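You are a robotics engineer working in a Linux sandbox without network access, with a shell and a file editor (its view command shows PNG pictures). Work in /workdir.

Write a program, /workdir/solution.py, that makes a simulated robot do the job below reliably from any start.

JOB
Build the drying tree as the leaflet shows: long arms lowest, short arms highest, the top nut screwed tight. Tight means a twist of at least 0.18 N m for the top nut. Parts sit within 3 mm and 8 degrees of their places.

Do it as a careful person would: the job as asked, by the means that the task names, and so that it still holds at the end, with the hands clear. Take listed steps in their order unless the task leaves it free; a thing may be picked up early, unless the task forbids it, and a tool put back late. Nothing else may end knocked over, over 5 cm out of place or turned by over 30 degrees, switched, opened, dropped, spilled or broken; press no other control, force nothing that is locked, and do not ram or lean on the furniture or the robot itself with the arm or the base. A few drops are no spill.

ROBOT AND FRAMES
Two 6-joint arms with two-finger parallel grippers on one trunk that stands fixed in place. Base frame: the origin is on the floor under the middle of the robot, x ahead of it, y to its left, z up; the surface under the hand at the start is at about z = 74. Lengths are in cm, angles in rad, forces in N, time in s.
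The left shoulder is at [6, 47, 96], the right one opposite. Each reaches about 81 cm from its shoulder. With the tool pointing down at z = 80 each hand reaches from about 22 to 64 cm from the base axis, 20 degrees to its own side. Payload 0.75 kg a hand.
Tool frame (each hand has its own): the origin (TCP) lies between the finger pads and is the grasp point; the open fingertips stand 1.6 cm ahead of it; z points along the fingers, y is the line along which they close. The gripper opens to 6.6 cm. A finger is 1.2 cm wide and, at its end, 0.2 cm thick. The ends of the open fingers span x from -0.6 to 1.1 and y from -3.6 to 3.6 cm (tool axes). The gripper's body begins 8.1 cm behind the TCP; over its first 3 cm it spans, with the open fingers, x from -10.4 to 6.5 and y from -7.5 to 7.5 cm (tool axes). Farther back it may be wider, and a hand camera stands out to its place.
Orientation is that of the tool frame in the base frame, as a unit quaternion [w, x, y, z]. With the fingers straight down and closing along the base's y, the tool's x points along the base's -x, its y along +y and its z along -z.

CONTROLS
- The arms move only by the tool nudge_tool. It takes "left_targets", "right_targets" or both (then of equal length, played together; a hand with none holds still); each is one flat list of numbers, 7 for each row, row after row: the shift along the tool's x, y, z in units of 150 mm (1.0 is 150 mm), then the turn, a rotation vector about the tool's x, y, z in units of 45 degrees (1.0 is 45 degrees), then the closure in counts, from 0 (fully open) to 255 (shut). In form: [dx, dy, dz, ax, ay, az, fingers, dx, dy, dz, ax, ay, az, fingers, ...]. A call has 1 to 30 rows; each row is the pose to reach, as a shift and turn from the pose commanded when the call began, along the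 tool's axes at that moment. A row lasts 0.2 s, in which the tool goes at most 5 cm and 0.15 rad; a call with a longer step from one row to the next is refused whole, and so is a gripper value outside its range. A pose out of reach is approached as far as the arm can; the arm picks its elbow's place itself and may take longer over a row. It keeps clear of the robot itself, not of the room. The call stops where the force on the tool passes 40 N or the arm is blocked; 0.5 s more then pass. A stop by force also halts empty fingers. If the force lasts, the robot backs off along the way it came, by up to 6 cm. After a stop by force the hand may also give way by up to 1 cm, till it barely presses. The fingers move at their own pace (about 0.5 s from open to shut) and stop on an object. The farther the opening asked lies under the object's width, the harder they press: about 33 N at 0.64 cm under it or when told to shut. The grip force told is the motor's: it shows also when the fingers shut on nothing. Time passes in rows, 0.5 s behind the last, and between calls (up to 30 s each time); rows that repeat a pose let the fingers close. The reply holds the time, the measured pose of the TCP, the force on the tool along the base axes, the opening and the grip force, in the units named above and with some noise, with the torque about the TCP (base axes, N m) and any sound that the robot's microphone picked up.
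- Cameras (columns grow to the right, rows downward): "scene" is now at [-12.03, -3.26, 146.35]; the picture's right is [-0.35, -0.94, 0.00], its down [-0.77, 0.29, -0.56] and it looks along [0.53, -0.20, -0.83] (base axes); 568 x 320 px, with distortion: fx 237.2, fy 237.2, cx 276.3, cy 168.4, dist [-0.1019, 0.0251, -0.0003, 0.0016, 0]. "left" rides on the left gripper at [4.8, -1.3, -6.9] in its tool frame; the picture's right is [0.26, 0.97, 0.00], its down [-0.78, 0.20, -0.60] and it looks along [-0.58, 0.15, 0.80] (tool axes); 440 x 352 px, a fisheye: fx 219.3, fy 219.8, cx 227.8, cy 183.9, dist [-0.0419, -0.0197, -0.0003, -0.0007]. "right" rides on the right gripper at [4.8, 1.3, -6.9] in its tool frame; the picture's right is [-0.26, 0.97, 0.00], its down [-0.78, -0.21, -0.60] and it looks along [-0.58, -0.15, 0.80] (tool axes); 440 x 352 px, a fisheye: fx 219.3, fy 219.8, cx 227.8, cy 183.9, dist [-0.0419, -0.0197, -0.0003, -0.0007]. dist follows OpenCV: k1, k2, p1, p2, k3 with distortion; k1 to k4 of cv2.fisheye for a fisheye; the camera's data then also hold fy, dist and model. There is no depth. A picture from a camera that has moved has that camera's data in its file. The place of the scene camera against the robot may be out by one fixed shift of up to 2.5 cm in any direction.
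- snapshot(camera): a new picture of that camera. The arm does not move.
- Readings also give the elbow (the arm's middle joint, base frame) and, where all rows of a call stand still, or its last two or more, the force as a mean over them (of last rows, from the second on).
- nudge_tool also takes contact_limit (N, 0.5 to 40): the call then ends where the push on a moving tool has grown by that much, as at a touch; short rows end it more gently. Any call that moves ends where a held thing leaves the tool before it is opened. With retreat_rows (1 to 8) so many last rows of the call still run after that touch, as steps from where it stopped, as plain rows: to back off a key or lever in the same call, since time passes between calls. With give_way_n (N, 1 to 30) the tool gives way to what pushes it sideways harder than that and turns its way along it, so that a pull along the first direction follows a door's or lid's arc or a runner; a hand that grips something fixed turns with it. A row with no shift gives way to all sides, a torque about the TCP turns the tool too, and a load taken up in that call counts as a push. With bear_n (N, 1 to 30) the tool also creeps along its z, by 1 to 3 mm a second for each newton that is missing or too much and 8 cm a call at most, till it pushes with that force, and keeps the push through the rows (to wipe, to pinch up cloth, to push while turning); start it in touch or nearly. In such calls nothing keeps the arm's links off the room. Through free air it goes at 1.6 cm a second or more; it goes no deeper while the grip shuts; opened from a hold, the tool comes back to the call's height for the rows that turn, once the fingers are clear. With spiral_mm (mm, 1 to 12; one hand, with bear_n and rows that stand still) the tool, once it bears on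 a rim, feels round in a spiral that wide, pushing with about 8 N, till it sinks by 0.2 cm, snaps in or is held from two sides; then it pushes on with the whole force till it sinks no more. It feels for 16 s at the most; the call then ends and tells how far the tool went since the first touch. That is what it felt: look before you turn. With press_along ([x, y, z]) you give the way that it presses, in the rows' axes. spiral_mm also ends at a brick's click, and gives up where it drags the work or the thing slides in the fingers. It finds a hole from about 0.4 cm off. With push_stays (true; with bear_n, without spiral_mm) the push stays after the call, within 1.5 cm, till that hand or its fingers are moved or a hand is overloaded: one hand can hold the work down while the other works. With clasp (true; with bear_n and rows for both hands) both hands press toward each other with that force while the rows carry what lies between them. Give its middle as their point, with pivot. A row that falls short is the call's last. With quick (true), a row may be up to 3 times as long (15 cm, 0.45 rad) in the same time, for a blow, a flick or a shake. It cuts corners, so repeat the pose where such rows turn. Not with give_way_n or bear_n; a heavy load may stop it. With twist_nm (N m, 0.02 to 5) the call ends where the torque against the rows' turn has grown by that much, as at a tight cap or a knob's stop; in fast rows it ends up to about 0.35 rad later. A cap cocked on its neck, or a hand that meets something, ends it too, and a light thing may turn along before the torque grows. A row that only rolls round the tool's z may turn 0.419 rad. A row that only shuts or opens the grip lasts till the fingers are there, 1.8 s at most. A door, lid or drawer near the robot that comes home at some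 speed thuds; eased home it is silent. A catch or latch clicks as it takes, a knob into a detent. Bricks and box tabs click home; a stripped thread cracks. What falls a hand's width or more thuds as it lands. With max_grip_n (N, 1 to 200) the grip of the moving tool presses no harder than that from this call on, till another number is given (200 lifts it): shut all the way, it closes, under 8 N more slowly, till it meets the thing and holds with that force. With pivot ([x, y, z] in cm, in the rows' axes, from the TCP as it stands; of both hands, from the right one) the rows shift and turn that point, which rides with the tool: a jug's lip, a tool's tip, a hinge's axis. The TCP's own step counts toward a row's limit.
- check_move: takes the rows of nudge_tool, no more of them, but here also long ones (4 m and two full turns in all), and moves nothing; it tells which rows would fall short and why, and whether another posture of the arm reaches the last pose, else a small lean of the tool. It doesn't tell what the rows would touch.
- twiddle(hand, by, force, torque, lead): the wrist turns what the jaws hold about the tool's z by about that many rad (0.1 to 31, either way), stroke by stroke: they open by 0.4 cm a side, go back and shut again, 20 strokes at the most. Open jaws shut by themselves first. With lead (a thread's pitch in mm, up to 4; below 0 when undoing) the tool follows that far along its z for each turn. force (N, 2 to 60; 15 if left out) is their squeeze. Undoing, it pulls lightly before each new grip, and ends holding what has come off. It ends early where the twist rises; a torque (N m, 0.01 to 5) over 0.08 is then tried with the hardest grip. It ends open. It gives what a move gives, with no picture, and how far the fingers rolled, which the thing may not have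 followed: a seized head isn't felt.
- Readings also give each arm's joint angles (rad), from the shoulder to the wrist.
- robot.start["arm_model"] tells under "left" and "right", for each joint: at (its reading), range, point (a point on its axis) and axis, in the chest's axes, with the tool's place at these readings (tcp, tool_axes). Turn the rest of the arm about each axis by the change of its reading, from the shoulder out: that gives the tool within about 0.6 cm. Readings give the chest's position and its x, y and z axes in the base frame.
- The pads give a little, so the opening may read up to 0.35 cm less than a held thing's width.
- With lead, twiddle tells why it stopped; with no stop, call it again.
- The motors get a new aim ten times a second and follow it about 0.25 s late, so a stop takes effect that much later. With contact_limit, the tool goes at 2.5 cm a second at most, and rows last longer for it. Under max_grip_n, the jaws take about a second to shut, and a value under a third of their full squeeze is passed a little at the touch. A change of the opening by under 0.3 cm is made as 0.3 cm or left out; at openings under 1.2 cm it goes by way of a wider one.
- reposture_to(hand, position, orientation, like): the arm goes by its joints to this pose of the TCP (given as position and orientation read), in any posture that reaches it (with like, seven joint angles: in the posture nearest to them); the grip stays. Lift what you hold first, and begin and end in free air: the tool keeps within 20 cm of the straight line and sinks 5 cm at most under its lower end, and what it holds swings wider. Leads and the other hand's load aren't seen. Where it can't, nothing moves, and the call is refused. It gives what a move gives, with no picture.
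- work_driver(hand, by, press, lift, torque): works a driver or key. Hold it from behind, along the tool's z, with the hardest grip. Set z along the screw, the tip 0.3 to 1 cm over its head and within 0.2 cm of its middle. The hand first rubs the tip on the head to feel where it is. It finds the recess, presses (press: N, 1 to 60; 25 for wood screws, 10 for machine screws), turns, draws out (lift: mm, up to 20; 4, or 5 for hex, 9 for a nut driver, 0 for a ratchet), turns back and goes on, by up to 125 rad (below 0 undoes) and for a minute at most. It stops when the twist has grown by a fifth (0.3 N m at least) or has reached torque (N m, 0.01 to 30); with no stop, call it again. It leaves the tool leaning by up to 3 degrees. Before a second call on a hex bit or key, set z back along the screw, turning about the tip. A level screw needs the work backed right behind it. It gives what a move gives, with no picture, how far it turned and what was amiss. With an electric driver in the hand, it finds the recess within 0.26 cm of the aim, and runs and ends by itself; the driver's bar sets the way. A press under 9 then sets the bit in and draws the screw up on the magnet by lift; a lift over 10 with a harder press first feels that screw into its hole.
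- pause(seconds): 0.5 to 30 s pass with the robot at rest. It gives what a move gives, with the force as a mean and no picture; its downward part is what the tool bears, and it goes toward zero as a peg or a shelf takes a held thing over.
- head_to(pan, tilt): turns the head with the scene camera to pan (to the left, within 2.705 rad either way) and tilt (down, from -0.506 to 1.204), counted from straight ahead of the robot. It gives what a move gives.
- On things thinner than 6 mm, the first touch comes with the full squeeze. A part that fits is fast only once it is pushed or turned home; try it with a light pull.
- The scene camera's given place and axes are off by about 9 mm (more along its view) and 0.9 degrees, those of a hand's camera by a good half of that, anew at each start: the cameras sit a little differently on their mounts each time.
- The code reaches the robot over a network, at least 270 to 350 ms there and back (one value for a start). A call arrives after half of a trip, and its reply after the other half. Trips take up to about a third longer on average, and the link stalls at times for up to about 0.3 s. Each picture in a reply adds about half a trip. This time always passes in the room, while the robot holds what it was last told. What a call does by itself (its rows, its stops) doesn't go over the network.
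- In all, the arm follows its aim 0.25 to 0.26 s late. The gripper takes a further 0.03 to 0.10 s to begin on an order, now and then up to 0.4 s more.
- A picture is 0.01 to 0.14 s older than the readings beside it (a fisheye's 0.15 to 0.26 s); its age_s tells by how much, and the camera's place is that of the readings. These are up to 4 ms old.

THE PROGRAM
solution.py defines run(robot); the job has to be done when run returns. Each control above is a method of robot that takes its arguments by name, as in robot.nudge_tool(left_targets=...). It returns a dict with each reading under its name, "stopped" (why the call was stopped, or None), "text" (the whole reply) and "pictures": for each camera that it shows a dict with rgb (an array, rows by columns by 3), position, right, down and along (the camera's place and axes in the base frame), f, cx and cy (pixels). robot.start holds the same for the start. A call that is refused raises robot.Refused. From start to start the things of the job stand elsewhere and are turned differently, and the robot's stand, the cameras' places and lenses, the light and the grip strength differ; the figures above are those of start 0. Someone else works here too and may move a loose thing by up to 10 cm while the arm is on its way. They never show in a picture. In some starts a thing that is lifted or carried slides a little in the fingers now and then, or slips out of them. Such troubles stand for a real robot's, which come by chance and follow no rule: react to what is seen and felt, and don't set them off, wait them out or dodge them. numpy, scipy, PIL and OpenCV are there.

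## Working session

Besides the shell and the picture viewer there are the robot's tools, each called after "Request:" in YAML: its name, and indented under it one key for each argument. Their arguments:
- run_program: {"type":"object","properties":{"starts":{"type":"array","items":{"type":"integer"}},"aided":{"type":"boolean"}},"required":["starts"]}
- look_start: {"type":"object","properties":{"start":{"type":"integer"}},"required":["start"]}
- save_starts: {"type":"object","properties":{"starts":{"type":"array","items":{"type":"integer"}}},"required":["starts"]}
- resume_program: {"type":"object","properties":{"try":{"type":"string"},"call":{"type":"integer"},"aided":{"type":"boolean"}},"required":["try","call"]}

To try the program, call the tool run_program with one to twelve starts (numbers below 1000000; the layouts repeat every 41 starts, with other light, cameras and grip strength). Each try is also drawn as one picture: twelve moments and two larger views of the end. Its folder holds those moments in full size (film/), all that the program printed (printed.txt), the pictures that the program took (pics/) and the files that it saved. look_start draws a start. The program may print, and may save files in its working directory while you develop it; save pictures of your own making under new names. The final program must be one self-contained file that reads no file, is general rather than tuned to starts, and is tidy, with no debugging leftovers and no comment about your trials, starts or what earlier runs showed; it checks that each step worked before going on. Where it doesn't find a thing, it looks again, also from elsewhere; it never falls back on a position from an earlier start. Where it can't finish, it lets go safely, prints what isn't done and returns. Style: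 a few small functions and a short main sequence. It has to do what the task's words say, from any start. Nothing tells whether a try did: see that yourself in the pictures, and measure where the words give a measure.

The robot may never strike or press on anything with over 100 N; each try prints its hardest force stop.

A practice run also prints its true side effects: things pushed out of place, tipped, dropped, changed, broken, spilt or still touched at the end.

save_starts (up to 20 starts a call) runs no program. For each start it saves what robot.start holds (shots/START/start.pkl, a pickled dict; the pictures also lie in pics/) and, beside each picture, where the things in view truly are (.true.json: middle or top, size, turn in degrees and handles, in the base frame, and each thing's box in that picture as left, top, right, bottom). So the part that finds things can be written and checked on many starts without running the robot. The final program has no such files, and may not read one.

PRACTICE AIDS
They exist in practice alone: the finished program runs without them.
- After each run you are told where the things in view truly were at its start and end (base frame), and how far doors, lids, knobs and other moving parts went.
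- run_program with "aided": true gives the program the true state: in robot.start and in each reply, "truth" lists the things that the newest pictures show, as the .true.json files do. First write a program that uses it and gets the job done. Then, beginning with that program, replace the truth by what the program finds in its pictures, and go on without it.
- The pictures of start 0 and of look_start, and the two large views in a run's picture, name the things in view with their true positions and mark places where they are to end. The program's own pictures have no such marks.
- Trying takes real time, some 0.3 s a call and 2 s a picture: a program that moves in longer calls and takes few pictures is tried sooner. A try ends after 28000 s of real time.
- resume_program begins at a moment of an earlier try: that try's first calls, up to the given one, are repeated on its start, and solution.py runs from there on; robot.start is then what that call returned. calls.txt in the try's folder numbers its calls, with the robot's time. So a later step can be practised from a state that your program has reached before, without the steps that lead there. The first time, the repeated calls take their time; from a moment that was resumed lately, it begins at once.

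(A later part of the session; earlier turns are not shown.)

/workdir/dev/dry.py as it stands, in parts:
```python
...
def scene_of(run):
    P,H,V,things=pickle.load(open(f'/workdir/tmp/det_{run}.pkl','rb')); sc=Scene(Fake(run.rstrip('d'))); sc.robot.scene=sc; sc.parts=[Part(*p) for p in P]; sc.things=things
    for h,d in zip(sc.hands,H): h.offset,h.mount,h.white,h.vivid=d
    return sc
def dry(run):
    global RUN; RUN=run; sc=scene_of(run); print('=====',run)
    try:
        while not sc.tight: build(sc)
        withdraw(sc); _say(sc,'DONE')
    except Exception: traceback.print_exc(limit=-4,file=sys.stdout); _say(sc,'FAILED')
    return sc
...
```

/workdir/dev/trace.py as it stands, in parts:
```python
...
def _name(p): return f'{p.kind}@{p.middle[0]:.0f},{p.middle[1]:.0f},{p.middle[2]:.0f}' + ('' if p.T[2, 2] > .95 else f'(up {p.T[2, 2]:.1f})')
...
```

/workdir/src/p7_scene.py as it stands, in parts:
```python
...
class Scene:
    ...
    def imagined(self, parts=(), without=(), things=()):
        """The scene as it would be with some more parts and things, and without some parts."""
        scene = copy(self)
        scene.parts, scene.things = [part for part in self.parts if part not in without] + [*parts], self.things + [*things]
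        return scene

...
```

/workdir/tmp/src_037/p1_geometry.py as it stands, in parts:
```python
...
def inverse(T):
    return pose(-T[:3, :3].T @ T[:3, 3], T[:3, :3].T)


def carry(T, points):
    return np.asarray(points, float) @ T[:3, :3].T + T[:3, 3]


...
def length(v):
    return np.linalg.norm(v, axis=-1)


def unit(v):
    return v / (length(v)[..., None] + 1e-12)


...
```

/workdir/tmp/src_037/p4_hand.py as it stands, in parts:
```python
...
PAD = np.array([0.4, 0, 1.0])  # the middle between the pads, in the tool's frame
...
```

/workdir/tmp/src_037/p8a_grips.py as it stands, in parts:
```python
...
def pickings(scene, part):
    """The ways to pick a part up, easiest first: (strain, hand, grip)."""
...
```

```bash
cd /workdir && cat src/p4_hand.py; cat dev/dry.py dev/drun.sh dev/job.py dev/trace.py dev/drop.py dev/build.sh
```

```text
# ------------------------------------------------------------------ moving a hand

OPEN = 6.6
PAD = np.array([0.4, 0, 1.0])  # the middle between the pads, in the tool's frame
FRICTION = np.array([5.5, 8, 8, 3, 2, 6]) * 1e-3  # how far each joint's aim leads it before it slides
STIFFNESS = np.array([43, 265, 227, 10.4, 37.1, 10.4])  # N m per rad


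def beads(xs, ys, zs, radius):
    return [(x, y, z, radius) for x in xs for y in ys for z in zs]


FINGER = np.array(beads((0.2, 0.62), [0.22], [1.35], 0.32) + beads((0.0, 0.85), [0.4], [0.6], 0.45)
                  + beads((-0.3, 1.1), [0.65], [-0.4], 0.6) + beads((-0.6, 0.45, 1.5), [1.05], [-1.6], 0.8)
                  + beads((-0.9, 0.5, 1.9), [1.5], [-3.1], 1.1) + beads((-1.6, 0.35, 2.3), [1.7], (-5, -7), 1.45))
BODY = np.array(beads((-5, -7.5, -10), (-1.2, 1.2), (-11, -13), 2.3) + beads((-0.7, 1.7), np.linspace(-6.2, 6.2, 7), [-9.3], 2.0)
                + beads([-1], (-1, 1), (-12.5, -16), 3.8) + [(4.7, 1.3, -8.5, 2.5), (3.5, 0, -11.5, 2.5)])


def gripper_balls(width):
    """The right gripper in its tool's frame, as balls (x, y, z, radius)."""
    finger = FINGER + [0, width / 2, 0, 0]
    return np.r_[finger, finger * [1, -1, 1, 1], BODY]


class Hand:
    """One arm with its gripper and camera. Joint angles are true ones: the readings plus an offset."""

    def __init__(self, robot, side):
        self.robot, self.side, self.shoulder = robot, side, (MIRROR[side] @ SHOULDER)[:3, 3]
        self.offset, self.lead = np.zeros(6), np.zeros(6)
        self.closure, self.held, self.hold, self.grip, self.fellow = 0, None, None, None, None
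        self.note(robot.start)
        self.stated_mount = inverse(tool_at(side, self.read)) @ camera_pose(robot.start["pictures"][side])
        self.mount, self.white, self.vivid = self.stated_mount, None, None
        self.blank = View(robot.start["pictures"][side], self)  # shows what the open fingers hide

    def note(self, reply):
        w, *v = unit(np.array(reply[self.side + "_orientation"], float))
        turn = unit(np.array(v)) * 2 * np.arctan2(length(v), w)
        self.read = joints_for(self.side, pose(reply[self.side + "_position"], turn))
        self.width = reply[self.side + "_grip_width"]
        self.force = np.array(reply.get(self.side + "_mean force", reply[self.side + "_force"]))
        self.reply = reply

    @property
    def q(self):
        return self.read + self.offset

    @property
    def tool(self):
        return tool_at(self.side, self.q)

    def room(self, q):
        """How far the joints are from their nearest limit in a posture; below zero it is out of reach."""
        return min((q - self.offset - JOINT_LOW).min(), (JOINT_HIGH - q + self.offset).min())

    def reachable(self, q):
        """The nearest to a posture that the joints can get to by the short way round."""
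        read = self.read + (q - self.q + np.pi) % (2 * np.pi) - np.pi
        return read.clip(np.minimum(JOINT_LOW, self.read), np.maximum(JOINT_HIGH, self.read)) + self.offset

    def toward(self, T):
        """The posture for a tool pose, or the one that stretches toward it."""
        return joints_for(self.side, T, min(JOINT_LOW[2], self.read[2]) + self.offset[2])

    def balls(self, q=None, width=None):
        """The arm as balls: its gripper, then seven from the wrist on and five from the elbow on."""
        elbow, wrist, tool = links(self.side, self.q if q is None else q)
        gripper = gripper_balls(width or self.width) @ MIRROR[self.side]
        limbs = np.r_[np.linspace(wrist[:3, 3], elbow[:3, 3], 7, endpoint=False),
                      np.linspace(elbow[:3, 3], self.shoulder, 5)]
        return np.r_[np.c_[carry(tool, gripper[:, :3]), gripper[:, 3]], np.c_[limbs, np.full(12, 4.5)]]

    def play(self, aims, pressing=False, **options):
        """Sends joint aims, one a row. Unless it presses, a joint that has slid is taken to be led by its friction."""
        back, before = inverse(tool_at(self.side, self.read + self.lead)), self.q
        units = np.repeat([15, np.pi / 4], 3)
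        rows = [np.r_[screw(back @ tool_at(self.side, aim - self.offset)) / units, self.closure] for aim in aims]
        try:
            reply = self.robot.nudge_tool(**{self.side + "_targets": np.ravel(rows).tolist()}, **options)
        except self.robot.Refused as refusal:
            raise Trouble(f"a move of the {self.side} hand was refused: {refusal}") from None
        self.note(reply)
        self.lead = np.zeros(6) if reply["stopped"] else aims[-1] - self.q
        if not (pressing or reply["stopped"]):
            moved = self.q - before
            self.lead = np.where(abs(moved) > 0.008, FRICTION * np.sign(moved), self.lead.clip(-FRICTION, FRICTION))
        self.fellow.note(reply)
        if self.held:
            self.held.T = self.tool @ self.hold
        for hand in (self, self.fellow):
            if hand.held and abs(hand.width - hand.grip.width) > 0.45:
                part, hand.held = hand.held, None
                raise Dropped(part, f"has slipped from the {hand.side} hand")
        return not reply["stopped"]

    def follow(self, path, speed=3.5):
        """Runs along a list of postures at so many cm a row, starting and ending gently."""
        path = np.array([self.q + self.lead, *path])
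        fine = np.vstack([np.linspace(a, b, 20, endpoint=False) for a, b in zip(path, path[1:])] + [path[-1:]])
        tools = [tool_at(self.side, q) for q in fine]
        steps = np.array([gap(A, B) for A, B in zip(tools, tools[1:])])
        rows = np.r_[0, np.cumsum(np.maximum.reduce([length(steps[:, :3]) / speed, length(steps[:, 3:]) / 0.12,
                                                      abs(np.diff(fine, axis=0)).max(1) / 0.14]) + 1e-9)]
        calls = int(rows[-1] // 20) + 1
        share = rows[-1] / calls
        ease = np.minimum(np.minimum(*np.array([[1], [-1]]) * np.arange(int(share) + 3) + [[1], [int(share) + 3]]), 3)
        for call in range(calls):
            at = share * (call + np.cumsum(ease) / ease.sum()) if share > 1 else [share / 2, share]
            aims = np.array([np.interp(at, rows, joint) for joint in fine.T]).T
            moved = aims[-1] - aims[max(len(aims) - 4, 0)]
            push = FRICTION * np.tanh(moved / 0.004)
            if not self.play([*(aims + push), aims[-1] + push]):
                raise Trouble(f"the {self.side} hand was stopped: {self.reply['stopped']}")

    def shift(self, path, push=0.0, **options):
        """A small move along some postures, with the joints' friction taken up first so that they start together."""
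        change = path[-1] - self.q
        lead = np.where(abs(change) > 5e-4, FRICTION * np.sign(change), self.lead.clip(-FRICTION, FRICTION) / 2)
        return self.play([q + lead + push for q in (*path, path[-1])], **options)

    def glide(self, goal, held=np.eye(4), speed=0.5, **options):
        """Takes a pose that rides with the tool straight to the goal, at so many cm a row, as far as the arm reaches."""
        start = self.tool @ held
        way = gap(start, goal)
        rows = int(np.clip(max(length(way[:3]) / speed, length(way[3:]) / 0.05), 2, 28))
        poses = [nudged(start, start[:3, 3], way * (k + 1) / rows) for k in range(rows)]
        return self.shift([self.reachable(self.toward(T @ inverse(held))) for T in poses], **options)

    def correction(self, goal, held, leading=1, about=UP):
        """The change of the wrist and one more joint that gives a riding pose the goal's place and its turn about an axis."""
        change, joints, wanted = np.zeros(6), [leading, 3, 4, 5], block_diag(np.eye(3), about)
        for _ in range(2):
            miss = gap(tool_at(self.side, self.q + change) @ held, goal)
            change[joints] += np.linalg.solve(wanted @ jacobian(self.side, self.q + change, held)[:, joints], wanted @ miss)
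        return change

    def settle(self, goal, held):
        """Takes up what a move has left between a riding pose and its goal; tells whether it is about there."""
        along = self.tool[:3, 2]
        leading = np.argmax(abs(along @ jacobian(self.side, self.q)[:3, :3]) * [1, 1.5, 1])
        for leave in np.linspace(0.13, 0.34, 8):
            miss = gap(self.tool @ held, goal)
            if abs(miss[2]) < leave and length(miss[:2]) < leave + 0.07:
                break
            self.shift(np.linspace(self.q, self.q + self.correction(goal, held, leading, along), 4)[1:])
        return length(gap(self.tool @ held, goal)[:3]) < 0.6

    def dip(self, goal, held, depth, lead=0.013, wiggle=0.0):
        """Sets the wrist for a riding pose to pass through the goal, and takes it to some depth by the shoulder alone.

        The other joints are left to their friction, which would bend the way if they moved.
        """
        change = self.correction(goal, held)
        turn = self.correction(goal @ spin(2, wiggle), held) - change
        drop = change[1] + depth / -jacobian(self.side, self.q, held)[2, 1]
        wrist, shoulder = self.q + change * [0, 0, 0, 1, 1, 1], np.eye(6)[1]
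        shares = [(0, 0), (0.4, 0), (0.7, 0), (1, 0)] + ([(1, 1), (1, -1), (1, 0)] if wiggle else []) + [(1, 0)]
        self.play([wrist + shoulder * (drop * part + lead * np.sign(drop)) + turn * way for part, way in shares], pressing=True)

    def effort(self, force, held):
        """How far the joints' aims must lead them for a riding point to push with a force."""
        return jacobian(self.side, self.q, held)[:3].T @ force / 100 / STIFFNESS

    def relax(self):
        self.play(np.linspace(self.q + self.lead, self.q, 5)[1:], pressing=True)

    def roll(self, change, **options):
        """Turns the downward tool about the line between its pads, by the wrist alone; tells whether nothing stopped it."""
        start, step = self.q + self.lead, np.eye(6)[5] * MIRROR[self.side][1, 1] * change
        pads, aims = tool_at(self.side, start) @ pose(PAD), np.linspace(start, start + step, int(abs(change) / 0.14) + 2)
        for q in aims:
            q[3:5] += np.linalg.solve(jacobian(self.side, q, pose(PAD))[:2, 3:5], gap(tool_at(self.side, q) @ pose(PAD), pads)[:2])
        return self.play([*aims[1:], aims[-1]], pressing=True, **options)

    @property
    def rolled(self):
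        return self.q[5] * MIRROR[self.side][1, 1]

    @property
    def twist(self):
        """The torque with which the tool turns about its z, with the wrist's friction."""
        return -self.tool[:3, 2] @ self.reply[self.side + "_torque"]

    def jaws(self, width, **options):
        self.closure = float(np.clip(255 * (1 - width / OPEN), 0, 255))
        self.play([self.q + self.lead] * 5, pressing=True, **options)
exec(open('/workdir/dev/lib.py').read())
import traceback
from scipy.spatial.transform import Rotation as Rot
exec(open('/workdir/dev/trace.py').read())
class Fake:
    class Refused(Exception): pass
    def __init__(s,run):
        s.start=Stub(run).start; s.r=dict(s.start); s.n=0; s.clock=0; s.T={}; s.floor={'left':0,'right':0}; s.states={}
        for h in ('left','right'):
            w,*v=unit(np.array(s.start[h+'_orientation'],float)); s.T[h]=pose(s.start[h+'_position'],unit(np.array(v))*2*np.arctan2(length(v),w))
    def nudge_tool(s,**k):
        s.n+=1
        for h in ('left','right'):
            if h+'_targets' in k:
                R=np.reshape(k[h+'_targets'],(-1,7)); assert len(R)<=30,len(R); s.clock+=len(R)*.2+1; P=[np.eye(4)]+[unscrew(r[:6]*np.repeat([15,np.pi/4],3)) for r in R]
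                for a,b in zip(P,P[1:]):
                    g=gap(a,b)
                    if length(g[:3])>5 or length(g[3:])>(.419 if length(g[:3])<.01 else .15): raise s.Refused(str(g))
                hand=s.scene.hands[h=='right']; q=joints_for(h,tool_at(h,hand.read+hand.lead)@P[-1]); d=q-hand.read; q=hand.read+d-d.clip(-FRICTION,FRICTION)
                s.T[h]=tool_at(h,q); s.r[h+'_position']=s.T[h][:3,3]; s.r[h+'_orientation']=np.roll(Rot.from_matrix(s.T[h][:3,:3]).as_quat(),1); s.r[h+'_grip_width']=max(s.floor[h],6.6*(1-R[-1,6]/255))
        s.r['stopped']=None; return dict(s.r)
    def snapshot(s,camera):
        s.n+=1; s.clock+=.6; h=s.scene.hands[camera=='right']; T=tool_at(camera,h.read)@h.stated_mount
        return {'pictures':{camera:{**s.start['pictures'][camera],'position':T[:3,3],'right':T[:3,0],'down':T[:3,1],'along':T[:3,2]}}}
find_near=lambda *a:None; check_hold=lambda *a:True; fit=lambda *a:None; support=lambda *a:(100,100,50); mark=lambda *a:None
look_again=measure_stem=lambda *a:None
def height_left(scene,part,*a): return 0,1
_stroke=stroke
def stroke(hand): _stroke(hand); return False
def tighten(hand): return True
def slide(hand,goal): hand.glide(goal,hand.hold)
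def thread(hand,mouth): hand.glide(mouth,hand.hold); hand.robot.clock+=15; return True
traced('take',lambda s,h,p,g,l:s.robot.floor.__setitem__(h.side,g.width-.1))
_follow=Hand.follow
def follow(h,path,**k):
    sp=Space(h.robot.scene,h); q0=h.q; c=[sp.clearance(q) for q in np.linspace(q0,path[-1],25)]
    if min(c[1:])<min(0.0,c[0]-.1): print('   !! clearance',np.round(c[0],2),np.round(min(c),2),np.round(c[-1],2),traceback.extract_stack()[-3].name)
    _follow(h,path,**k)
Hand.follow=follow
_route=Space.route
def why(sp,q):
    balls=sp.hand.balls(q,sp.width); load=layer(0.1,carry(tool_at(sp.hand.side,q),sp.load)); B=np.r_[balls[:-3],load]; g=sp.gaps(B); k=g.argmin()
    outer,own=np.r_[balls[:-14],load],np.r_[balls[-9:],BASES]; it=(cdist(outer[:,:3],own[:,:3])-own[:,3]-outer[:,3:]).min()
    return f'q {q} tool {tool_at(sp.hand.side,q)[:3,3]} gap {g[k]:.2f} ball {k}/{len(balls)} {B[k]} bulk {(sp.bulk.distance(B[:,:3])-B[:,3]).min():.2f} other {(cdist(B[:,:3],sp.other[:,:3])-sp.other[:,3]-B[:,3:]).min():.2f} self {it:.2f}'
def route(sp,goal,margin):
    try: return _route(sp,goal,margin)
    except NoWay:
        for q in (sp.hand.q,goal): print('      ',why(sp,q),'out',len(sp.way_out(q,margin,True)))
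        pickle.dump((state_of(sp.scene),sp.hand.side,goal,margin),open(f'/workdir/tmp/fail_{RUN}.pkl','wb'))
        if STOP: sys.exit()
        raise
Space.route=route
import os; STOP=os.environ.get('STOP')
def scene_of(run):
    P,H,V,things=pickle.load(open(f'/workdir/tmp/det_{run}.pkl','rb')); sc=Scene(Fake(run.rstrip('d'))); sc.robot.scene=sc; sc.parts=[Part(*p) for p in P]; sc.things=things
    for h,d in zip(sc.hands,H): h.offset,h.mount,h.white,h.vivid=d
    return sc
def dry(run):
    global RUN; RUN=run; sc=scene_of(run); print('=====',run)
    try:
        while not sc.tight: build(sc)
        withdraw(sc); _say(sc,'DONE')
    except Exception: traceback.print_exc(limit=-4,file=sys.stdout); _say(sc,'FAILED')
    return sc
if __name__=='__main__':
    for run in sys.argv[1:]: dry(run)
#!/bin/bash
# dry runs of the named det files, two at a time
cd /workdir; export OMP_NUM_THREADS=1 OPENBLAS_NUM_THREADS=1; mkdir -p tmp/dry
printf '%s\n' "$@" | xargs -P2 -I{} sh -c 'timeout 900 python3 dev/dry.py {} > tmp/dry/{} 2>&1'
for r in "$@"; do dev/dsum.sh tmp/dry/$r; done | sed -E 's/ from \[.*//' | cut -c1-150


# ---- dev only: the whole job with a trace file
OUT = open('trace.txt', 'w')
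COUNT = Counter()
def _d(A, B):
    g = screw(inverse(A) @ B); return f'{g[:3].round(2)} {np.degrees(g[3:]).round(1)}'
def _keep(**k): KEPT.update(k)
KEPT = {}
traced('refit', None, lambda o, *a, **k: _keep(share=o.share, views=len(a[1])))
def _sh(): return f'share {KEPT["share"]:.2f}/{KEPT["views"]}'
traced('find_near', lambda s, p, v, l: _keep(T=p.T), lambda o, s, p, v, l: _say(s, f'      near {p.kind} {_d(KEPT["T"], p.T)} {_sh()}'))
def _after_hold(o, s, h, v):
    g = gap(KEPT['hold'], h.hold); big = length(carry(inverse(KEPT['hold']), PAD) - carry(inverse(h.hold), PAD)) > .35 or length(g[3:]) > .08
    _say(s, f'      hold {"SLID " * bool(big)}{_sh()} pad {(carry(inverse(h.hold), PAD) - carry(inverse(KEPT["hold"]), PAD)).round(2)} turn {np.degrees(g[3:]).round(1)} w {h.width}')
traced('check_hold', lambda s, h, v: _keep(hold=h.hold), _after_hold)
traced('take', None, lambda o, s, h, p, g, l: _say(s, f'    taken pad off {(carry(inverse(h.hold), PAD) - carry(inverse(g.hold), PAD)).round(2)} turn {np.degrees(gap(g.hold, h.hold)[3:]).round(1)} w {h.width}'))
traced('line_up', lambda s, h, b, pl, m: _keep(base=b.T, stem=''), lambda o, s, h, b, pl, m: _say(s, f'    base moved {_d(KEPT["base"], b.T)} tilt {np.degrees(b.T[:2, 2]).round(1)} {KEPT["stem"]}'))
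traced('measure_stem', None, lambda o, *a: _keep(stem=_sh()))
def _at(h): return ','.join(f'{100 * v:.0f}' for v in screw(inverse(KEPT['mouth']) @ h.held.T)[:3])
traced('peck', None, lambda o, h, aim: (COUNT.update(['pecks']), KEPT['dips'].append(_at(h))))
traced('sinks', None, lambda o, h, m, l: KEPT['dips'].append('>' + _at(h)))
traced('thread', lambda h, m: _keep(pecks=COUNT['pecks'], mouth=m, dips=[]), lambda o, h, m: _say(h.robot.scene, f'    thread {o} pecks {COUNT["pecks"] - KEPT["pecks"]} {" ".join(KEPT["dips"])}'))
traced('slide', None, lambda o, h, g, *a: a or _say(h.robot.scene, f'    slid {_d(g, h.tool @ h.hold)} F {h.force}'))
traced('height_left', None, lambda o, s, p, b, pl, v: _say(s, f'    height left {o[0]:.2f} share {o[1]:.2f} views {len(v)}'))
traced('tighten', None, lambda o, h: _say(h.robot.scene, f'    tighten {o} twist {h.twist:.2f} w {h.width}'))
traced('stroke', lambda h: _keep(r=h.rolled, P=h.tool @ pose(PAD)), lambda o, h: _say(h.robot.scene, f'    stroke {o} {KEPT["r"]:.2f}>{h.rolled:.2f} w {h.width} moved {gap(KEPT["P"], h.tool @ pose(PAD))[:3]} room {h.room(h.q):.2f} {(h.reply["stopped"] or "")[30:80]}'))
traced('find_on_tree', None, lambda o, s, k: _say(s, f'  on tree? {len(s.tree)}'))
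traced('recover', lambda s, t: (COUNT.update(['troubles']), mark(s)))
traced('look_again', None, lambda o, s, *a: _say(s, f'  looked again, missing {dict(missing(s.parts))}'))
traced('build', None, lambda o, s: s.robot.save())
traced('find_tree', lambda s, v: _keep(T=s.tree[0].T), lambda o, s, v: _say(s, f'  tree moved {_d(KEPT["T"], s.tree[0].T)} {_sh()}'))
LAST, PATIENCE = 22, 6
class Enough(Exception): pass
_recover = recover
def recover(s, t):
    if COUNT['troubles'] >= PATIENCE: _say(s, f'GIVING UP at {t}'); raise Enough(f'too many troubles, the last: {t}')
    _recover(s, t)
def job(scene):
    try:
        if not scene.parts: survey(scene); _say(scene, f'surveyed, missing {dict(missing(scene.parts))}')
        while len(scene.tree) < LAST and not scene.tight: build(scene)
    except Enough as t: return print(t)
    except Trouble as t: _say(scene, f'FAILED {t}'); print('FAILED', t)
    finally: print(len(scene.tree), 'parts, tight', scene.tight, dict(COUNT))
    withdraw(scene)
def run(robot): guarded(Scene(LogRobot(robot)), job)


# ---- dev only: step trace
OUT = sys.stdout
def _tilt(T): return round(float(np.degrees(np.arccos(np.clip(-T[2, 2], -1, 1)))))
def _name(p): return f'{p.kind}@{p.middle[0]:.0f},{p.middle[1]:.0f},{p.middle[2]:.0f}' + ('' if p.T[2, 2] > .95 else f'(up {p.T[2, 2]:.1f})')
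def _say(scene, text):
    r = scene.robot; print(f'[{r.n}|{getattr(r, "clock", 0):.0f}s|{time.process_time():.0f}c] {text}', flush=True, file=OUT)
def traced(name, before=None, after=None):
    fn = globals()[name]
    def wrapper(*a, **k):
        if before: before(*a, **k)
        out = fn(*a, **k)
        if after: after(out, *a, **k)
        return out
    globals()[name] = wrapper
traced('take', lambda s, h, p, g, l: _say(s, f'  take {_name(p)} {h.side} tilt {_tilt(p.T @ inverse(g.hold))} w{g.width} {"fit" if g.fits else "-"} at {carry(inverse(g.hold), PAD).round(1)}'))
traced('set_down', lambda s, h: setattr(s, 'putting', h.held), lambda o, s, h: _say(s, f'  put {_name(s.putting)}'))
traced('hand_over', None, lambda o, s, h, w: _say(s, f'  handover {o}'))
traced('choose_site', None, lambda o, s, f: _say(s, f'  site {screw(o)[[0, 1, 5]]} from {screw(f.T)[[0, 1, 5]]}'))
traced('drag', None, lambda o, s, f, g: _say(s, f'  dragged to {screw(f.T)[[0, 1, 5]]} goal {screw(g)[[0, 1, 5]]}'))
traced('recover', lambda s, t: _say(s, f'TROUBLE {type(t).__name__}: {t}  <{" ".join(f.name for f in traceback.extract_tb(t.__traceback__) if f.name != "wrapper")}>'))
traced('line_up', None, lambda o, s, h, b, pl, m: _say(s, f'  lined up {h.side} tilt {_tilt(h.tool)} room {h.room(h.q):.2f}'))
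traced('add_part', lambda s, k: (mark(s), _say(s, f'{len(s.tree) + 1} {k}')))
traced('screw_down', lambda s: (mark(s), _say(s, '22 screw')))
traced('place_foot', lambda s: (mark(s), _say(s, '1 foot')))


def drops(scene):
    survey(scene); _say(scene, f'surveyed, missing {dict(missing(scene.parts))}'); print('missing', dict(missing(scene.parts))); mark(scene)
    rng = np.random.default_rng(int(abs(scene.hands[0].offset[0]) * 1e6))
    for kind in ('top post', 'post', 'nut', 'post', 'hub'):
        try:
            parts = [p for p in scene.loose if p.kind == kind]
            lift(scene, liftings(scene, parts), parts)
            hand = scene.holder; part = hand.held; h = rng.uniform(0.5, 9)
            hand.glide(raised(hand.tool, h), speed=1.2)
            hand.held = None; hand.jaws(OPEN); _say(scene, f'dropped {kind} from {h + 3.5:.1f}'); scene.parts.remove(part)
        except Trouble as t: _say(scene, f'trouble {t}')
    _say(scene, 'DROPPED'); mark(scene)
    look_round(scene, WHOLE_TABLE, 13)
    _say(scene, 'LOOKED')
def run(robot): guarded(Scene(LogRobot(robot)), drops)
#!/bin/bash
# dev/build.sh            -> final solution ; dev/build.sh dev/x.py -> src + dev logger + scripts (their run() wins)
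cd /workdir
if [ -z "$1" ]; then cat src/p*.py > solution.py; else cat src/p*.py dev/logbot.py "$@" > solution.py; fi
python3 -m py_compile solution.py && wc -l solution.py
```

```bash
cd /workdir && cat src/p6_find.py; cat dev/mkdet.py dev/t2.py; ls tmp/det_* ; df -h /workdir | tail -1
```

```text
# ------------------------------------------------------------------ finding the parts on the table

CELL, CORNER = 0.4, np.array([16.0, -78.0])
SPOTS = np.moveaxis(np.indices((190, 391)), 0, -1) * CELL + CORNER


def cell_of(points):
    """The indices of the spots that are nearest to some points."""
    return tuple(np.clip(((points[..., :2] - CORNER) / CELL).round().astype(int), 0, np.array(SPOTS.shape[:2]) - 1).T)


def votes(views, known, heights, test, sight=42, doubt=0.4):
    """For each spot at each height, the share of the pictures within sight in which it passes a test; less where they are few."""
    yes, asked = np.zeros((2, len(heights), *SPOTS.shape[:2]))
    for view in views:
        mask, near = view.without(known).clear * (view.colours["black"] < 127), length(SPOTS - view.eye[:2]) < sight
        for k, height in enumerate(heights):
            spots = layer(TABLE + height, SPOTS[near])
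            pixels = view.project(spots)
            weight = pick_out(mask, pixels) * np.minimum(1, (30 / length(spots - view.eye)) ** 2)
            seen, passed = weight > 0, np.zeros(len(spots))
            passed[seen] = test(view, spots[seen], pixels[seen])
            yes[k][near] += weight * passed
            asked[k][near] += weight
    return yes / (asked + doubt)


def coloured(*colours):
    return lambda view, spots, pixels: sum(view.shows(colour, pixels) for colour in colours)


def flanked(way, view, spots, pixels):
    """The test for the axis of a post that points some way: it is grey, with an edge on either side."""
    side = view.project(spots + 1.3 * unit(np.cross(way, spots - view.eye))) - pixels
    step = [length(pick_out(view.rgb, pixels + out + 1.7 * unit(out)) - pick_out(view.rgb, pixels + out - 1.7 * unit(out)))
            for out in (side, -side)]
    return np.sqrt(ramp(step[0], 3, 14) * ramp(step[1], 3, 14)) * view.shows("metal", pixels)


def peaks(share, size, least):
    smooth = ndimage.gaussian_filter(share, size / CELL)
    top = (smooth == ndimage.maximum_filter(smooth, int(3 / CELL))) & (smooth > least)
    return SPOTS[top][np.argsort(-smooth[top])]


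def bars(share, heights):
    """The straight runs, longest first, in a volume of votes: their two ends."""
    level, *cell = np.nonzero(share > 0.62)
    points, chance = np.c_[SPOTS[tuple(cell)], TABLE + heights[level]], np.random.default_rng(0)

    def run(start, way):
        along = (points - start) @ way
        near = np.flatnonzero(length(points - start - along[:, None] * way) < 0.6)
        near = near[np.argsort(along[near])]
        return max(np.split(near, np.flatnonzero(np.diff(along[near]) > 1.0) + 1), key=len)

    while len(points) > 30:
        pairs = points[chance.integers(len(points), size=(1500, 2))]
        pairs = pairs[abs(length(pairs[:, 1] - pairs[:, 0]) - 10) < 6][:150]
        best = max((run(a, unit(b - a)) for a, b in pairs), key=len, default=[])
        if len(best) < 30:
            return
        for _ in range(2):
            middle = points[best].mean(0)
            way = np.linalg.svd(points[best] - middle, full_matrices=False)[2][0]
            best = run(middle, way)
        along = (points - middle) @ way
        first, last = along[best].min(), along[best].max()
        yield middle + first * way, middle + last * way
        points = points[length(points - middle - along.clip(first, last)[:, None] * way) > 1.1]


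def best_views(place, views, count):
    seen = [view for view in views if pick_out(view.clear, view.project(place + UP * [[0], [1], [-1]])).any()]
    return sorted(seen, key=lambda view: length(view.eye - place))[:count]


@cache
def core_of(kind):
    """Points along the middle of an arm's bar, peg and tip."""
    long = SHAPES[kind].high[0, 0]
    return np.array([(x, 0, 0.6) for x in np.arange(-0.3, long - 0.2, 0.3)] + [(0, 0, -z) for z in np.arange(0.3, 1.6, 0.15)]
                    + [(long - 0.46, 0, z) for z in (1.45, 1.6, 1.75)])


def filled(arms, views):
    """For each arm, how much of its core is wood in the pictures; seeing the table there, or being under it, counts against it."""
    cores = [carry(arm.T, core_of(arm.kind)) for arm in arms]
    points = np.vstack(cores)
    wood, table = np.zeros((2, len(points)))
    for view in views:
        pixels = view.project(points)
        weight = pick_out(view.clear, pixels) * np.minimum(1, (30 / length(points - view.eye)) ** 2)
        wood += weight * view.shows("wood", pixels)
        table += weight * (view.shows("pale", pixels) + view.shows("dark", pixels) - view.shows("black", pixels)).clip(0, 1)
    score = ((wood - 3 * table) / (wood + table + 0.5)).clip(-1.5) - 2 * ramp(points[:, 2], TABLE, TABLE - 0.5)
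    return np.add.reduceat(score, np.cumsum([0, *map(len, cores[:-1])]))


def arms_along(middle, way, views):
    """The likeliest ways in which an arm lies along a line."""
    side, found = unit(np.cross(UP, way)), []
    for kind, flip, roll in itertools.product(ARMS, (0, np.pi), np.arange(8) * np.pi / 4):
        T = pose(middle, np.c_[way, side, np.cross(way, side)]) @ spin(2, flip) @ spin(0, roll)
        arms = [Part(kind, T @ pose((slide - SHAPES[kind].middle[0], 0, -0.6))) for slide in np.arange(-11, 12) * 0.3]
        if arms[11].skin[:, 2].min() > TABLE - 0.9:
            found.append(max(zip(filled(arms, views), arms), key=lambda pair: pair[0]))
    return [arm for _, arm in sorted(found, key=lambda pair: -pair[0])]


def apart(part, others):
    return Bulk(others).distance(carry(part.T, part.shape.inner)).min() > -0.1


def likeliest(guesses, views, known):
    """Fits each guess; gives the one that the pictures bear out best, if they do."""
    def merit(guess, reaches, view_leeway):
        its_views = [copy(view) for view in views]
        fit([guess], its_views, [resting_leeway(guess)], view_leeway, known, reaches)
        good, seen, _ = support(guess, its_views, known)
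        wood = filled([guess], its_views)[0] if "arm" in guess.kind else 0
        guess.share = good / max(seen, 150) * ("arm" not in guess.kind or wood > 0.72 * len(core_of(guess.kind)))
        return good - 0.45 * seen + 25 * wood

    if guesses:
        views = best_views(guesses[0].middle, views, 8)
        guesses = sorted(guesses, key=lambda guess: -merit(guess, (6, 3), []))[:3]
        best = max(guesses, key=lambda guess: merit(guess, (3, 2, 1.5), [VIEW_LEEWAY / 3] * len(views)))
        if best.share > 0.45 and apart(best, known):
            return best


def blobs(shape, views, known, free):
    """The spots on a free part of the table at which the pictures show a shape's colour."""
    return peaks(free * votes(views, known, [shape.high[0, -1] / 2], coloured(shape.colour))[0], 0.55 * shape.high[0, 0], 0.35)[:8]


def upright(kinds, views, known, free):
    """For each spot at which a part of these kinds, all of one colour, may stand: some guesses."""
    shape = SHAPES[kinds[0]]
    if "post" in kinds[0]:
        seeds = peaks(free * votes(views, known, (1.5, 4, 6.5), partial(flanked, UP)).mean(0), 0.2, 0.3)[:14]
    else:
        seeds = blobs(shape, views, known, free)
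    for seed in seeds:
        yield [Part(kind, pose((*seed, TABLE), yaw * UP)) for kind in kinds for yaw in np.arange(max(shape.turns, 1)) * np.pi / 8]


def toppled(kinds, views, known, free):
    """For each spot at which a part of these kinds, all of one colour, may have come to lie: some guesses."""
    yaws, slides = np.arange(12) * np.pi / 12, (-2.4, -1.2, 0, 1.2, 2.4) if "post" in kinds[0] else (-1, 0, 1)
    if "post" in kinds[0]:
        ways = [spin(2, yaw)[:3, 0] for yaw in yaws]
        shares = [votes(views, known, [1.3], partial(flanked, way))[0] for way in ways]
        shares = np.mean([[ndimage.shift(share, far * way[:2] / CELL, order=1) for far in range(-3, 4)]
                          for share, way in zip(shares, ways)], axis=1)
        seeds = [(seed, yaws[shares[(..., *cell_of(seed))].argmax()] + np.array([0, np.pi]))
                 for seed in peaks(free * shares.max(0), 0.2, 0.3)[:10]]
    else:
        seeds = [(seed, 2 * yaws) for seed in blobs(SHAPES[kinds[0]], views, known, free)]
    for seed, its_yaws in seeds:
        lying = [(kind, pose((slide - carry(rest, SHAPES[kind].inner[0])[0], 0, 0)) @ rest @ spin(2, roll))
                 for kind in kinds for rest in rests(kind)[1:] for slide in slides for roll in (0, np.pi / 4)[:1 + SHAPES[kind].turns]]
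        yield [Part(kind, pose((*seed, 0), yaw * UP) @ T) for kind, T in lying for yaw in its_yaws]


def round_parts(guesses, views, known):
    """The parts that the pictures bear out, one at the most from each list of guesses, the surest first."""
    found = []
    for part in sorted(filter(None, (likeliest(some, views, known) for some in guesses)), key=lambda part: -part.share):
        if part.share > 0.52 and apart(part, found):
            found.append(part)
    return found


def lying_arms(views, known):
    """The arms along the runs of wood in the pictures; an arm's ends are sought anew till its bar stays where it is."""
    heights = np.arange(0.3, 5.4, 0.5)
    for first, last in bars(votes(views, known, heights, coloured("wood")), heights):
        near = [copy(view) for view in best_views((first + last) / 2, views, 9)]
        for arm in arms_along((first + last) / 2, unit(last - first), near)[:1]:
            fit([arm], near, [leeway(0.5, 0.1)], [VIEW_LEEWAY / 3] * len(near), known, (7, 4, 2.5))
            for count in (5, 3, 3, 3):
                before = arm
                arm = likeliest(arms_along(carry(arm.T, (arm.shape.middle[0], 0, 0.6)), arm.T[:3, 0], near)[:count], views, known)
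                if arm is None or arm.kind == before.kind and abs(arm.skin - before.skin).max() < 0.25:
                    break
            yield from filter(None, [arm])


def missing(parts):
    return Counter(ORDER) - Counter(part.kind for part in parts)


def find_parts(views, known, free=True, groups=("foot", "dish", "hub", "nut", "post", "arm", "arm"), stances=(upright,)):
    """Adds to the known parts those of the missing ones that the pictures show."""
    for group in groups:
        if kinds := [kind for kind in missing(known) if group in kind]:
            guesses = (some for stance in stances for some in stance(kinds, views, known, free))
            for part in lying_arms(views, known) if group == "arm" else round_parts(guesses, views, known):
                if part.kind in missing(known):
                    known.append(part)
                if not set(kinds) & set(missing(known)):
                    break


def obstacles(views, parts):
    """The racks, and the tall things at the back of the table, each as its top and a map of the distance to it."""
    def patches(share, size, region):
        return ndimage.binary_opening((ndimage.gaussian_filter(share, size / 20) > 0.58) & region, np.ones((size, size)))

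    x, y = np.moveaxis(SPOTS, -1, 0)
    rails = patches(votes(views, parts, [1.4], coloured("rack"))[0], 2, (20 < x) & (x < 60) & (abs(y) < 70))
    (groups, count), racks = ndimage.label(ndimage.binary_dilation(rails, np.ones((27, 7)))), np.zeros(x.shape, np.uint8)
    for group in range(1, count + 1):
        cv2.fillConvexPoly(racks, cv2.convexHull(np.argwhere(rails & (groups == group))[:, ::-1]), 1)
    foreign, mesh = (votes(views, parts, [0], coloured(colour), 62, 0.05)[0] for colour in ("foreign", "mesh"))
    groups, count = ndimage.label(patches(foreign, 9, x > 60) | patches(np.maximum(foreign, mesh), 23, x > 58))
    edged = 1 + np.flatnonzero(ndimage.mean(mesh, groups, np.arange(count) + 1) > 0.15)  # a patch of sunlight is smooth
    return [(TABLE + top, CELL * ndimage.distance_transform_edt(cells == 0))
            for top, cells in ((2.0, racks), (30, np.isin(groups, edged) | (x > 84)))]


def unexplained(views, known):
    """Spots at and near which the pictures show wood or green plastic that is no known part."""
    share = ndimage.maximum_filter(votes(views, known, (0.8, 2.4), coloured("wood", "green")).max(0), int(4 / CELL))
    spots = SPOTS[::5, ::5][share[::5, ::5] > 0.6]
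    return layer(TABLE + 2, spots[(20 < spots[:, 0]) & (abs(spots[:, 1]) < 74)])
exec(open('/workdir/dev/sviews.py').read().split("if __name__")[0])
exec(open('/workdir/dev/fall.py').read().split("if __name__")[0].split('\n',1)[1])
def save(name,sc): pickle.dump(([(p.kind,p.T) for p in sc.parts],[(h.offset,h.mount,h.white,h.vivid) for h in sc.hands],None,sc.things),open(f'/workdir/tmp/det_{name}.pkl','wb'))
for run in sys.argv[1:]:
    L,sc,views=sviews(run); sc.things=things=obstacles(views,sc.parts); save(run,sc); print(run,dict(missing(sc.parts)))
    if run.startswith('036'):
        del L,views
        L,sc,views=after_drop(run); sc.things=things
        find_parts(views,sc.parts,sc.free,stances=(upright,toppled)); print('  dropped',dict(missing(sc.parts))); save(run+'d',sc)
    del L,views


def test(scene):
    survey(scene); mark(scene, f'surveyed {len(scene.parts)} {dict(missing(scene.parts))} pics {sum(l[0] == "snapshot" for l in scene.robot.log)}')
def run(robot): guarded(Scene(LogRobot(robot)), test)
tmp/det_010_start12.pkl
tmp/det_010_start17.pkl
tmp/det_010_start2.pkl
tmp/det_010_start3.pkl
tmp/det_010_start37.pkl
tmp/det_010_start40.pkl
tmp/det_031_start0.pkl
tmp/det_031_start1.pkl
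tmp/det_031_start17.pkl
tmp/det_031_start2.pkl
tmp/det_031_start3.pkl
tmp/det_031_start4.pkl
tmp/det_031_start5.pkl
tmp/det_031_start6.pkl
tmp/det_034_start11.pkl
tmp/det_034_start12.pkl
tmp/det_034_start13.pkl
tmp/det_034_start14.pkl
tmp/det_034_start15.pkl
tmp/det_034_start16.pkl
tmp/det_034_start17.pkl
tmp/det_034_start18.pkl
tmp/det_036_start19.pkl
tmp/det_036_start19d.pkl
tmp/det_036_start20.pkl
tmp/det_036_start20d.pkl
tmp/det_036_start22.pkl
tmp/det_036_start22d.pkl
tmp/det_036_start23.pkl
tmp/det_036_start23d.pkl
tmp/det_036_start24.pkl
tmp/det_036_start24d.pkl
tmp/det_036_start25.pkl
tmp/det_036_start25d.pkl
tmp/det_037_start21.pkl
tmp/det_037_start26.pkl
tmp/det_037_start27.pkl
tmp/det_037_start28.pkl
tmp/det_037_start37.pkl
tmp/det_037_start40.pkl

tmp/det_old:
det_010_start12.pkl
det_010_start17.pkl
det_010_start2.pkl
det_010_start3.pkl
det_010_start37.pkl
det_010_start40.pkl
det_031_start0.pkl
det_031_start1.pkl
det_031_start17.pkl
det_031_start2.pkl
det_031_start3.pkl
det_031_start4.pkl
det_031_start5.pkl
det_031_start6.pkl
/dev/vda        252G  3.9G   78G   5% /
```

```bash
cd /workdir && for r in 19 20 22 23 24 25; do echo "== $r"; grep -n -E "up -?0|TROUBLE|FAILED|^\[.*\] [0-9]+ " tmp/dry/036_start${r}d | awk '{$1="";print}' | cut -c1-130 | uniq | tail -n 14; done; cat dev/sub.py dev/dsum.sh
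```

```text
== 19
 9 post
 TROUBLE NoWay: no hand can get at the post <build add_part fetch lift>
 9 post
 TROUBLE NoWay: no hand can get at the post <build add_part fetch lift>
 9 post
 TROUBLE NoWay: no hand can get at the post <build add_part fetch lift>
 9 post
 TROUBLE NoWay: no hand can get at the post <build add_part fetch lift>
 9 post
 TROUBLE NoWay: no hand can get at the post <build add_part fetch lift>
 9 post
 TROUBLE NoWay: no hand can get at the post <build add_part fetch lift>
 9 post
 FAILED
== 20
 1 foot
 take long arm@28,-2,75(up -0.0) right tilt 0 w1.2 - at [11.5 0.2 0.6]
 TROUBLE NoWay: there is no room to put the long arm down <build place_foot clear_away set_down best_spot>
 put long arm@36,-53,75(up 0.0)
 1 foot
 2 dish
 3 post
 take post@45,-25,75(up -0.0) right tilt 7 w2.6 - at [0. 0. 2.]
 TROUBLE NoWay: there is no room to put the post down <build add_part fetch set_down best_spot>
 TROUBLE NoWay: there is no room to put the post down <build recover set_down best_spot>
 FAILED
== 22
 1 foot
 2 dish
 take nut@67,-41,75(up 0.2) right tilt 21 w3.3 - at [0. 0. 2.6]
 put nut@36,-7,76(up 0.3)
 3 post
 take post@52,-2,75(up -0.0) right tilt 13 w2.6 - at [ 0. -0. 2.]
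 TROUBLE NoWay: there is no room to put the post down <build add_part fetch set_down best_spot>
 TROUBLE NoWay: there is no room to put the post down <build recover set_down best_spot>
 FAILED
== 23
 1 foot
 2 dish
 3 post
 take post@56,-33,75(up -0.0) right tilt 25 w2.6 - at [0. 0. 2.]
 TROUBLE NoWay: there is no room to put the post down <build add_part fetch set_down best_spot>
 TROUBLE NoWay: there is no room to put the post down <build recover set_down best_spot>
 FAILED
== 24
 1 foot
 TROUBLE Trouble: no room can be made for the foot <build place_foot>
 1 foot
 TROUBLE Trouble: no room can be made for the foot <build place_foot>
 1 foot
 TROUBLE Trouble: no room can be made for the foot <build place_foot>
 1 foot
 TROUBLE Trouble: no room can be made for the foot <build place_foot>
 1 foot
 TROUBLE Trouble: no room can be made for the foot <build place_foot>
 1 foot
 TROUBLE Trouble: no room can be made for the foot <build place_foot>
 1 foot
 FAILED
== 25
 9 post
 TROUBLE Trouble: the post cannot be taken so that it can be fitted <build add_part fetch>
 9 post
 TROUBLE Trouble: the post cannot be taken so that it can be fitted <build add_part fetch>
 9 post
 TROUBLE Trouble: the post cannot be taken so that it can be fitted <build add_part fetch>
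 9 post
 TROUBLE Trouble: the post cannot be taken so that it can be fitted <build add_part fetch>
 9 post
 TROUBLE Trouble: the post cannot be taken so that it can be fitted <build add_part fetch>
 9 post
 TROUBLE Trouble: the post cannot be taken so that it can be fitted <build add_part fetch>
 9 post
 FAILED
def sub(f,a,b):
    f='/workdir/src/'+f if '/' not in f else f
    s=open(f).read(); assert s.count(a)==1,(f,a,s.count(a)); open(f,'w').write(s.replace(a,b))
def between(f,a,b,new):
    f='/workdir/src/'+f if '/' not in f else f
    s=open(f).read(); i=s.index(a); j=s.index(b,i+1) if b else len(s); open(f,'w').write(s[:i]+new+s[j:])
#!/bin/bash
for f in "$@"; do echo "$(basename $f): $(tail -1 $f) takes $(grep -c '  take' $f) hand $(grep -c 'handover True' $f)/$(grep -c 'handover' $f) put $(grep -c '  put' $f) trouble $(grep -c TROUBLE $f) clear $(grep -c '!!' $f) left $(grep -c 'lined up left' $f) $(grep -o 'site.*' $f | head -1)"; grep TROUBLE $f | head -2; done
```

```bash
cd /workdir && cat > tmp/r1.py <<'E'
import sys; sys.argv=sys.argv[:1]
exec(open('/workdir/dev/dry.py').read())
for r in (19,20,22,23,24,25):
    sc=scene_of(f'036_start{r}d')
    for p in sc.parts:
        if 'arm' not in p.kind and p.T[2,2]<.9:
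            ways=pickings(sc,p); alone=pickings(sc.imagined(without=sc.parts),p)
            d=p.middle-sc.hands[1].shoulder
            th=lambda ws: sorted({(round(float(carry(inverse(g.hold),PAD)[2]),1),round(np.degrees(np.arccos(-g.hold[2,2])))) for _,h,g in ws if -g.hold[2,2]>0.1})
            print(r,_name(p),'dist',length(d[:2]).round(1),'rel yaw',np.degrees(np.arccos(unit(d[:2])@unit(p.T[:2,2]))).round(),len(ways),len(alone),th(ways),th(alone))
E
python3 tmp/r1.py
```

```text
19 nut@56,-42,76(up -1.0) dist 50.3 rel yaw 91.0 58 196 [] []
19 post@44,-51,75(up 0.0) dist 37.8 rel yaw 171.0 2 16 [] [(2.0, 79), (5.5, 79)]
19 post@64,-32,75(up 0.0) dist 59.9 rel yaw 84.0 0 0 [] []
20 nut@68,-15,76(up -1.0) dist 69.6 rel yaw 48.0 6 7 [] []
20 post@49,-36,75(up 0.0) dist 44.2 rel yaw 179.0 1 17 [] [(2.0, 79), (5.5, 79), (9.5, 79)]
20 post@45,-25,75(up -0.0) dist 44.2 rel yaw 147.0 6 33 [] [(2.0, 45), (2.0, 56), (2.0, 68), (2.0, 79), (5.5, 34), (5.5, 45), (5.5, 56), (5.5, 68), (5.5, 79)]
22 hub@45,-29,77(up -0.0) dist 43.5 rel yaw 3.0 2 6 [(1.2, 56), (1.3, 54)] [(1.1, 68), (1.1, 79), (1.2, 56), (1.3, 54)]
22 nut@67,-41,75(up 0.2) dist 60.8 rel yaw 171.0 11 14 [(2.5, 34), (2.5, 45), (2.5, 56), (2.5, 68), (2.6, 56)] [(2.5, 23), (2.5, 34), (2.5, 45), (2.5, 56), (2.5, 68), (2.6, 56)]
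22 post@55,-9,75(up -0.0) dist 62.5 rel yaw 142.0 7 14 [(5.5, 45), (5.5, 56), (5.5, 68), (5.5, 79)] [(2.0, 45), (2.0, 56), (2.0, 68), (5.5, 34), (5.5, 45), (5.5, 56), (5.5, 68), (5.5, 79)]
22 post@52,-2,75(up -0.0) dist 64.6 rel yaw 9.0 6 6 [] []
23 nut@67,-35,76(up -1.0) dist 62.6 rel yaw 26.0 27 39 [] []
23 post@76,-41,75(up 0.0) dist 70.4 rel yaw 19.0 0 0 [] []
23 post@56,-33,75(up -0.0) dist 52.0 rel yaw 170.0 9 9 [(2.0, 68), (2.0, 79), (5.5, 68), (5.5, 79)] [(2.0, 68), (2.0, 79), (5.5, 68), (5.5, 79)]
24 post@55,-10,76(up 0.0) dist 61.3 rel yaw 79.0 0 2 [] [(9.5, 45)]
24 post@75,-20,75(up 0.0) dist 74.1 rel yaw 40.0 0 0 [] []
25 nut@57,-56,76(up 0.2) dist 52.2 rel yaw 96.0 43 43 [(2.5, 23), (2.5, 34), (2.5, 45), (2.5, 56), (2.5, 68), (2.5, 79), (2.6, 56), (2.6, 79)] [(2.5, 23), (2.5, 34), (2.5, 45), (2.5, 56), (2.5, 68), (2.5, 79), (2.6, 56), (2.6, 79)]
25 post@64,-12,75(up 0.0) dist 67.8 rel yaw 0.0 0 4 [] []
25 post@55,-33,75(up 0.0) dist 50.5 rel yaw 166.0 0 16 [] [(2.0, 68), (2.0, 79), (5.5, 68), (5.5, 79), (9.5, 79)]
```

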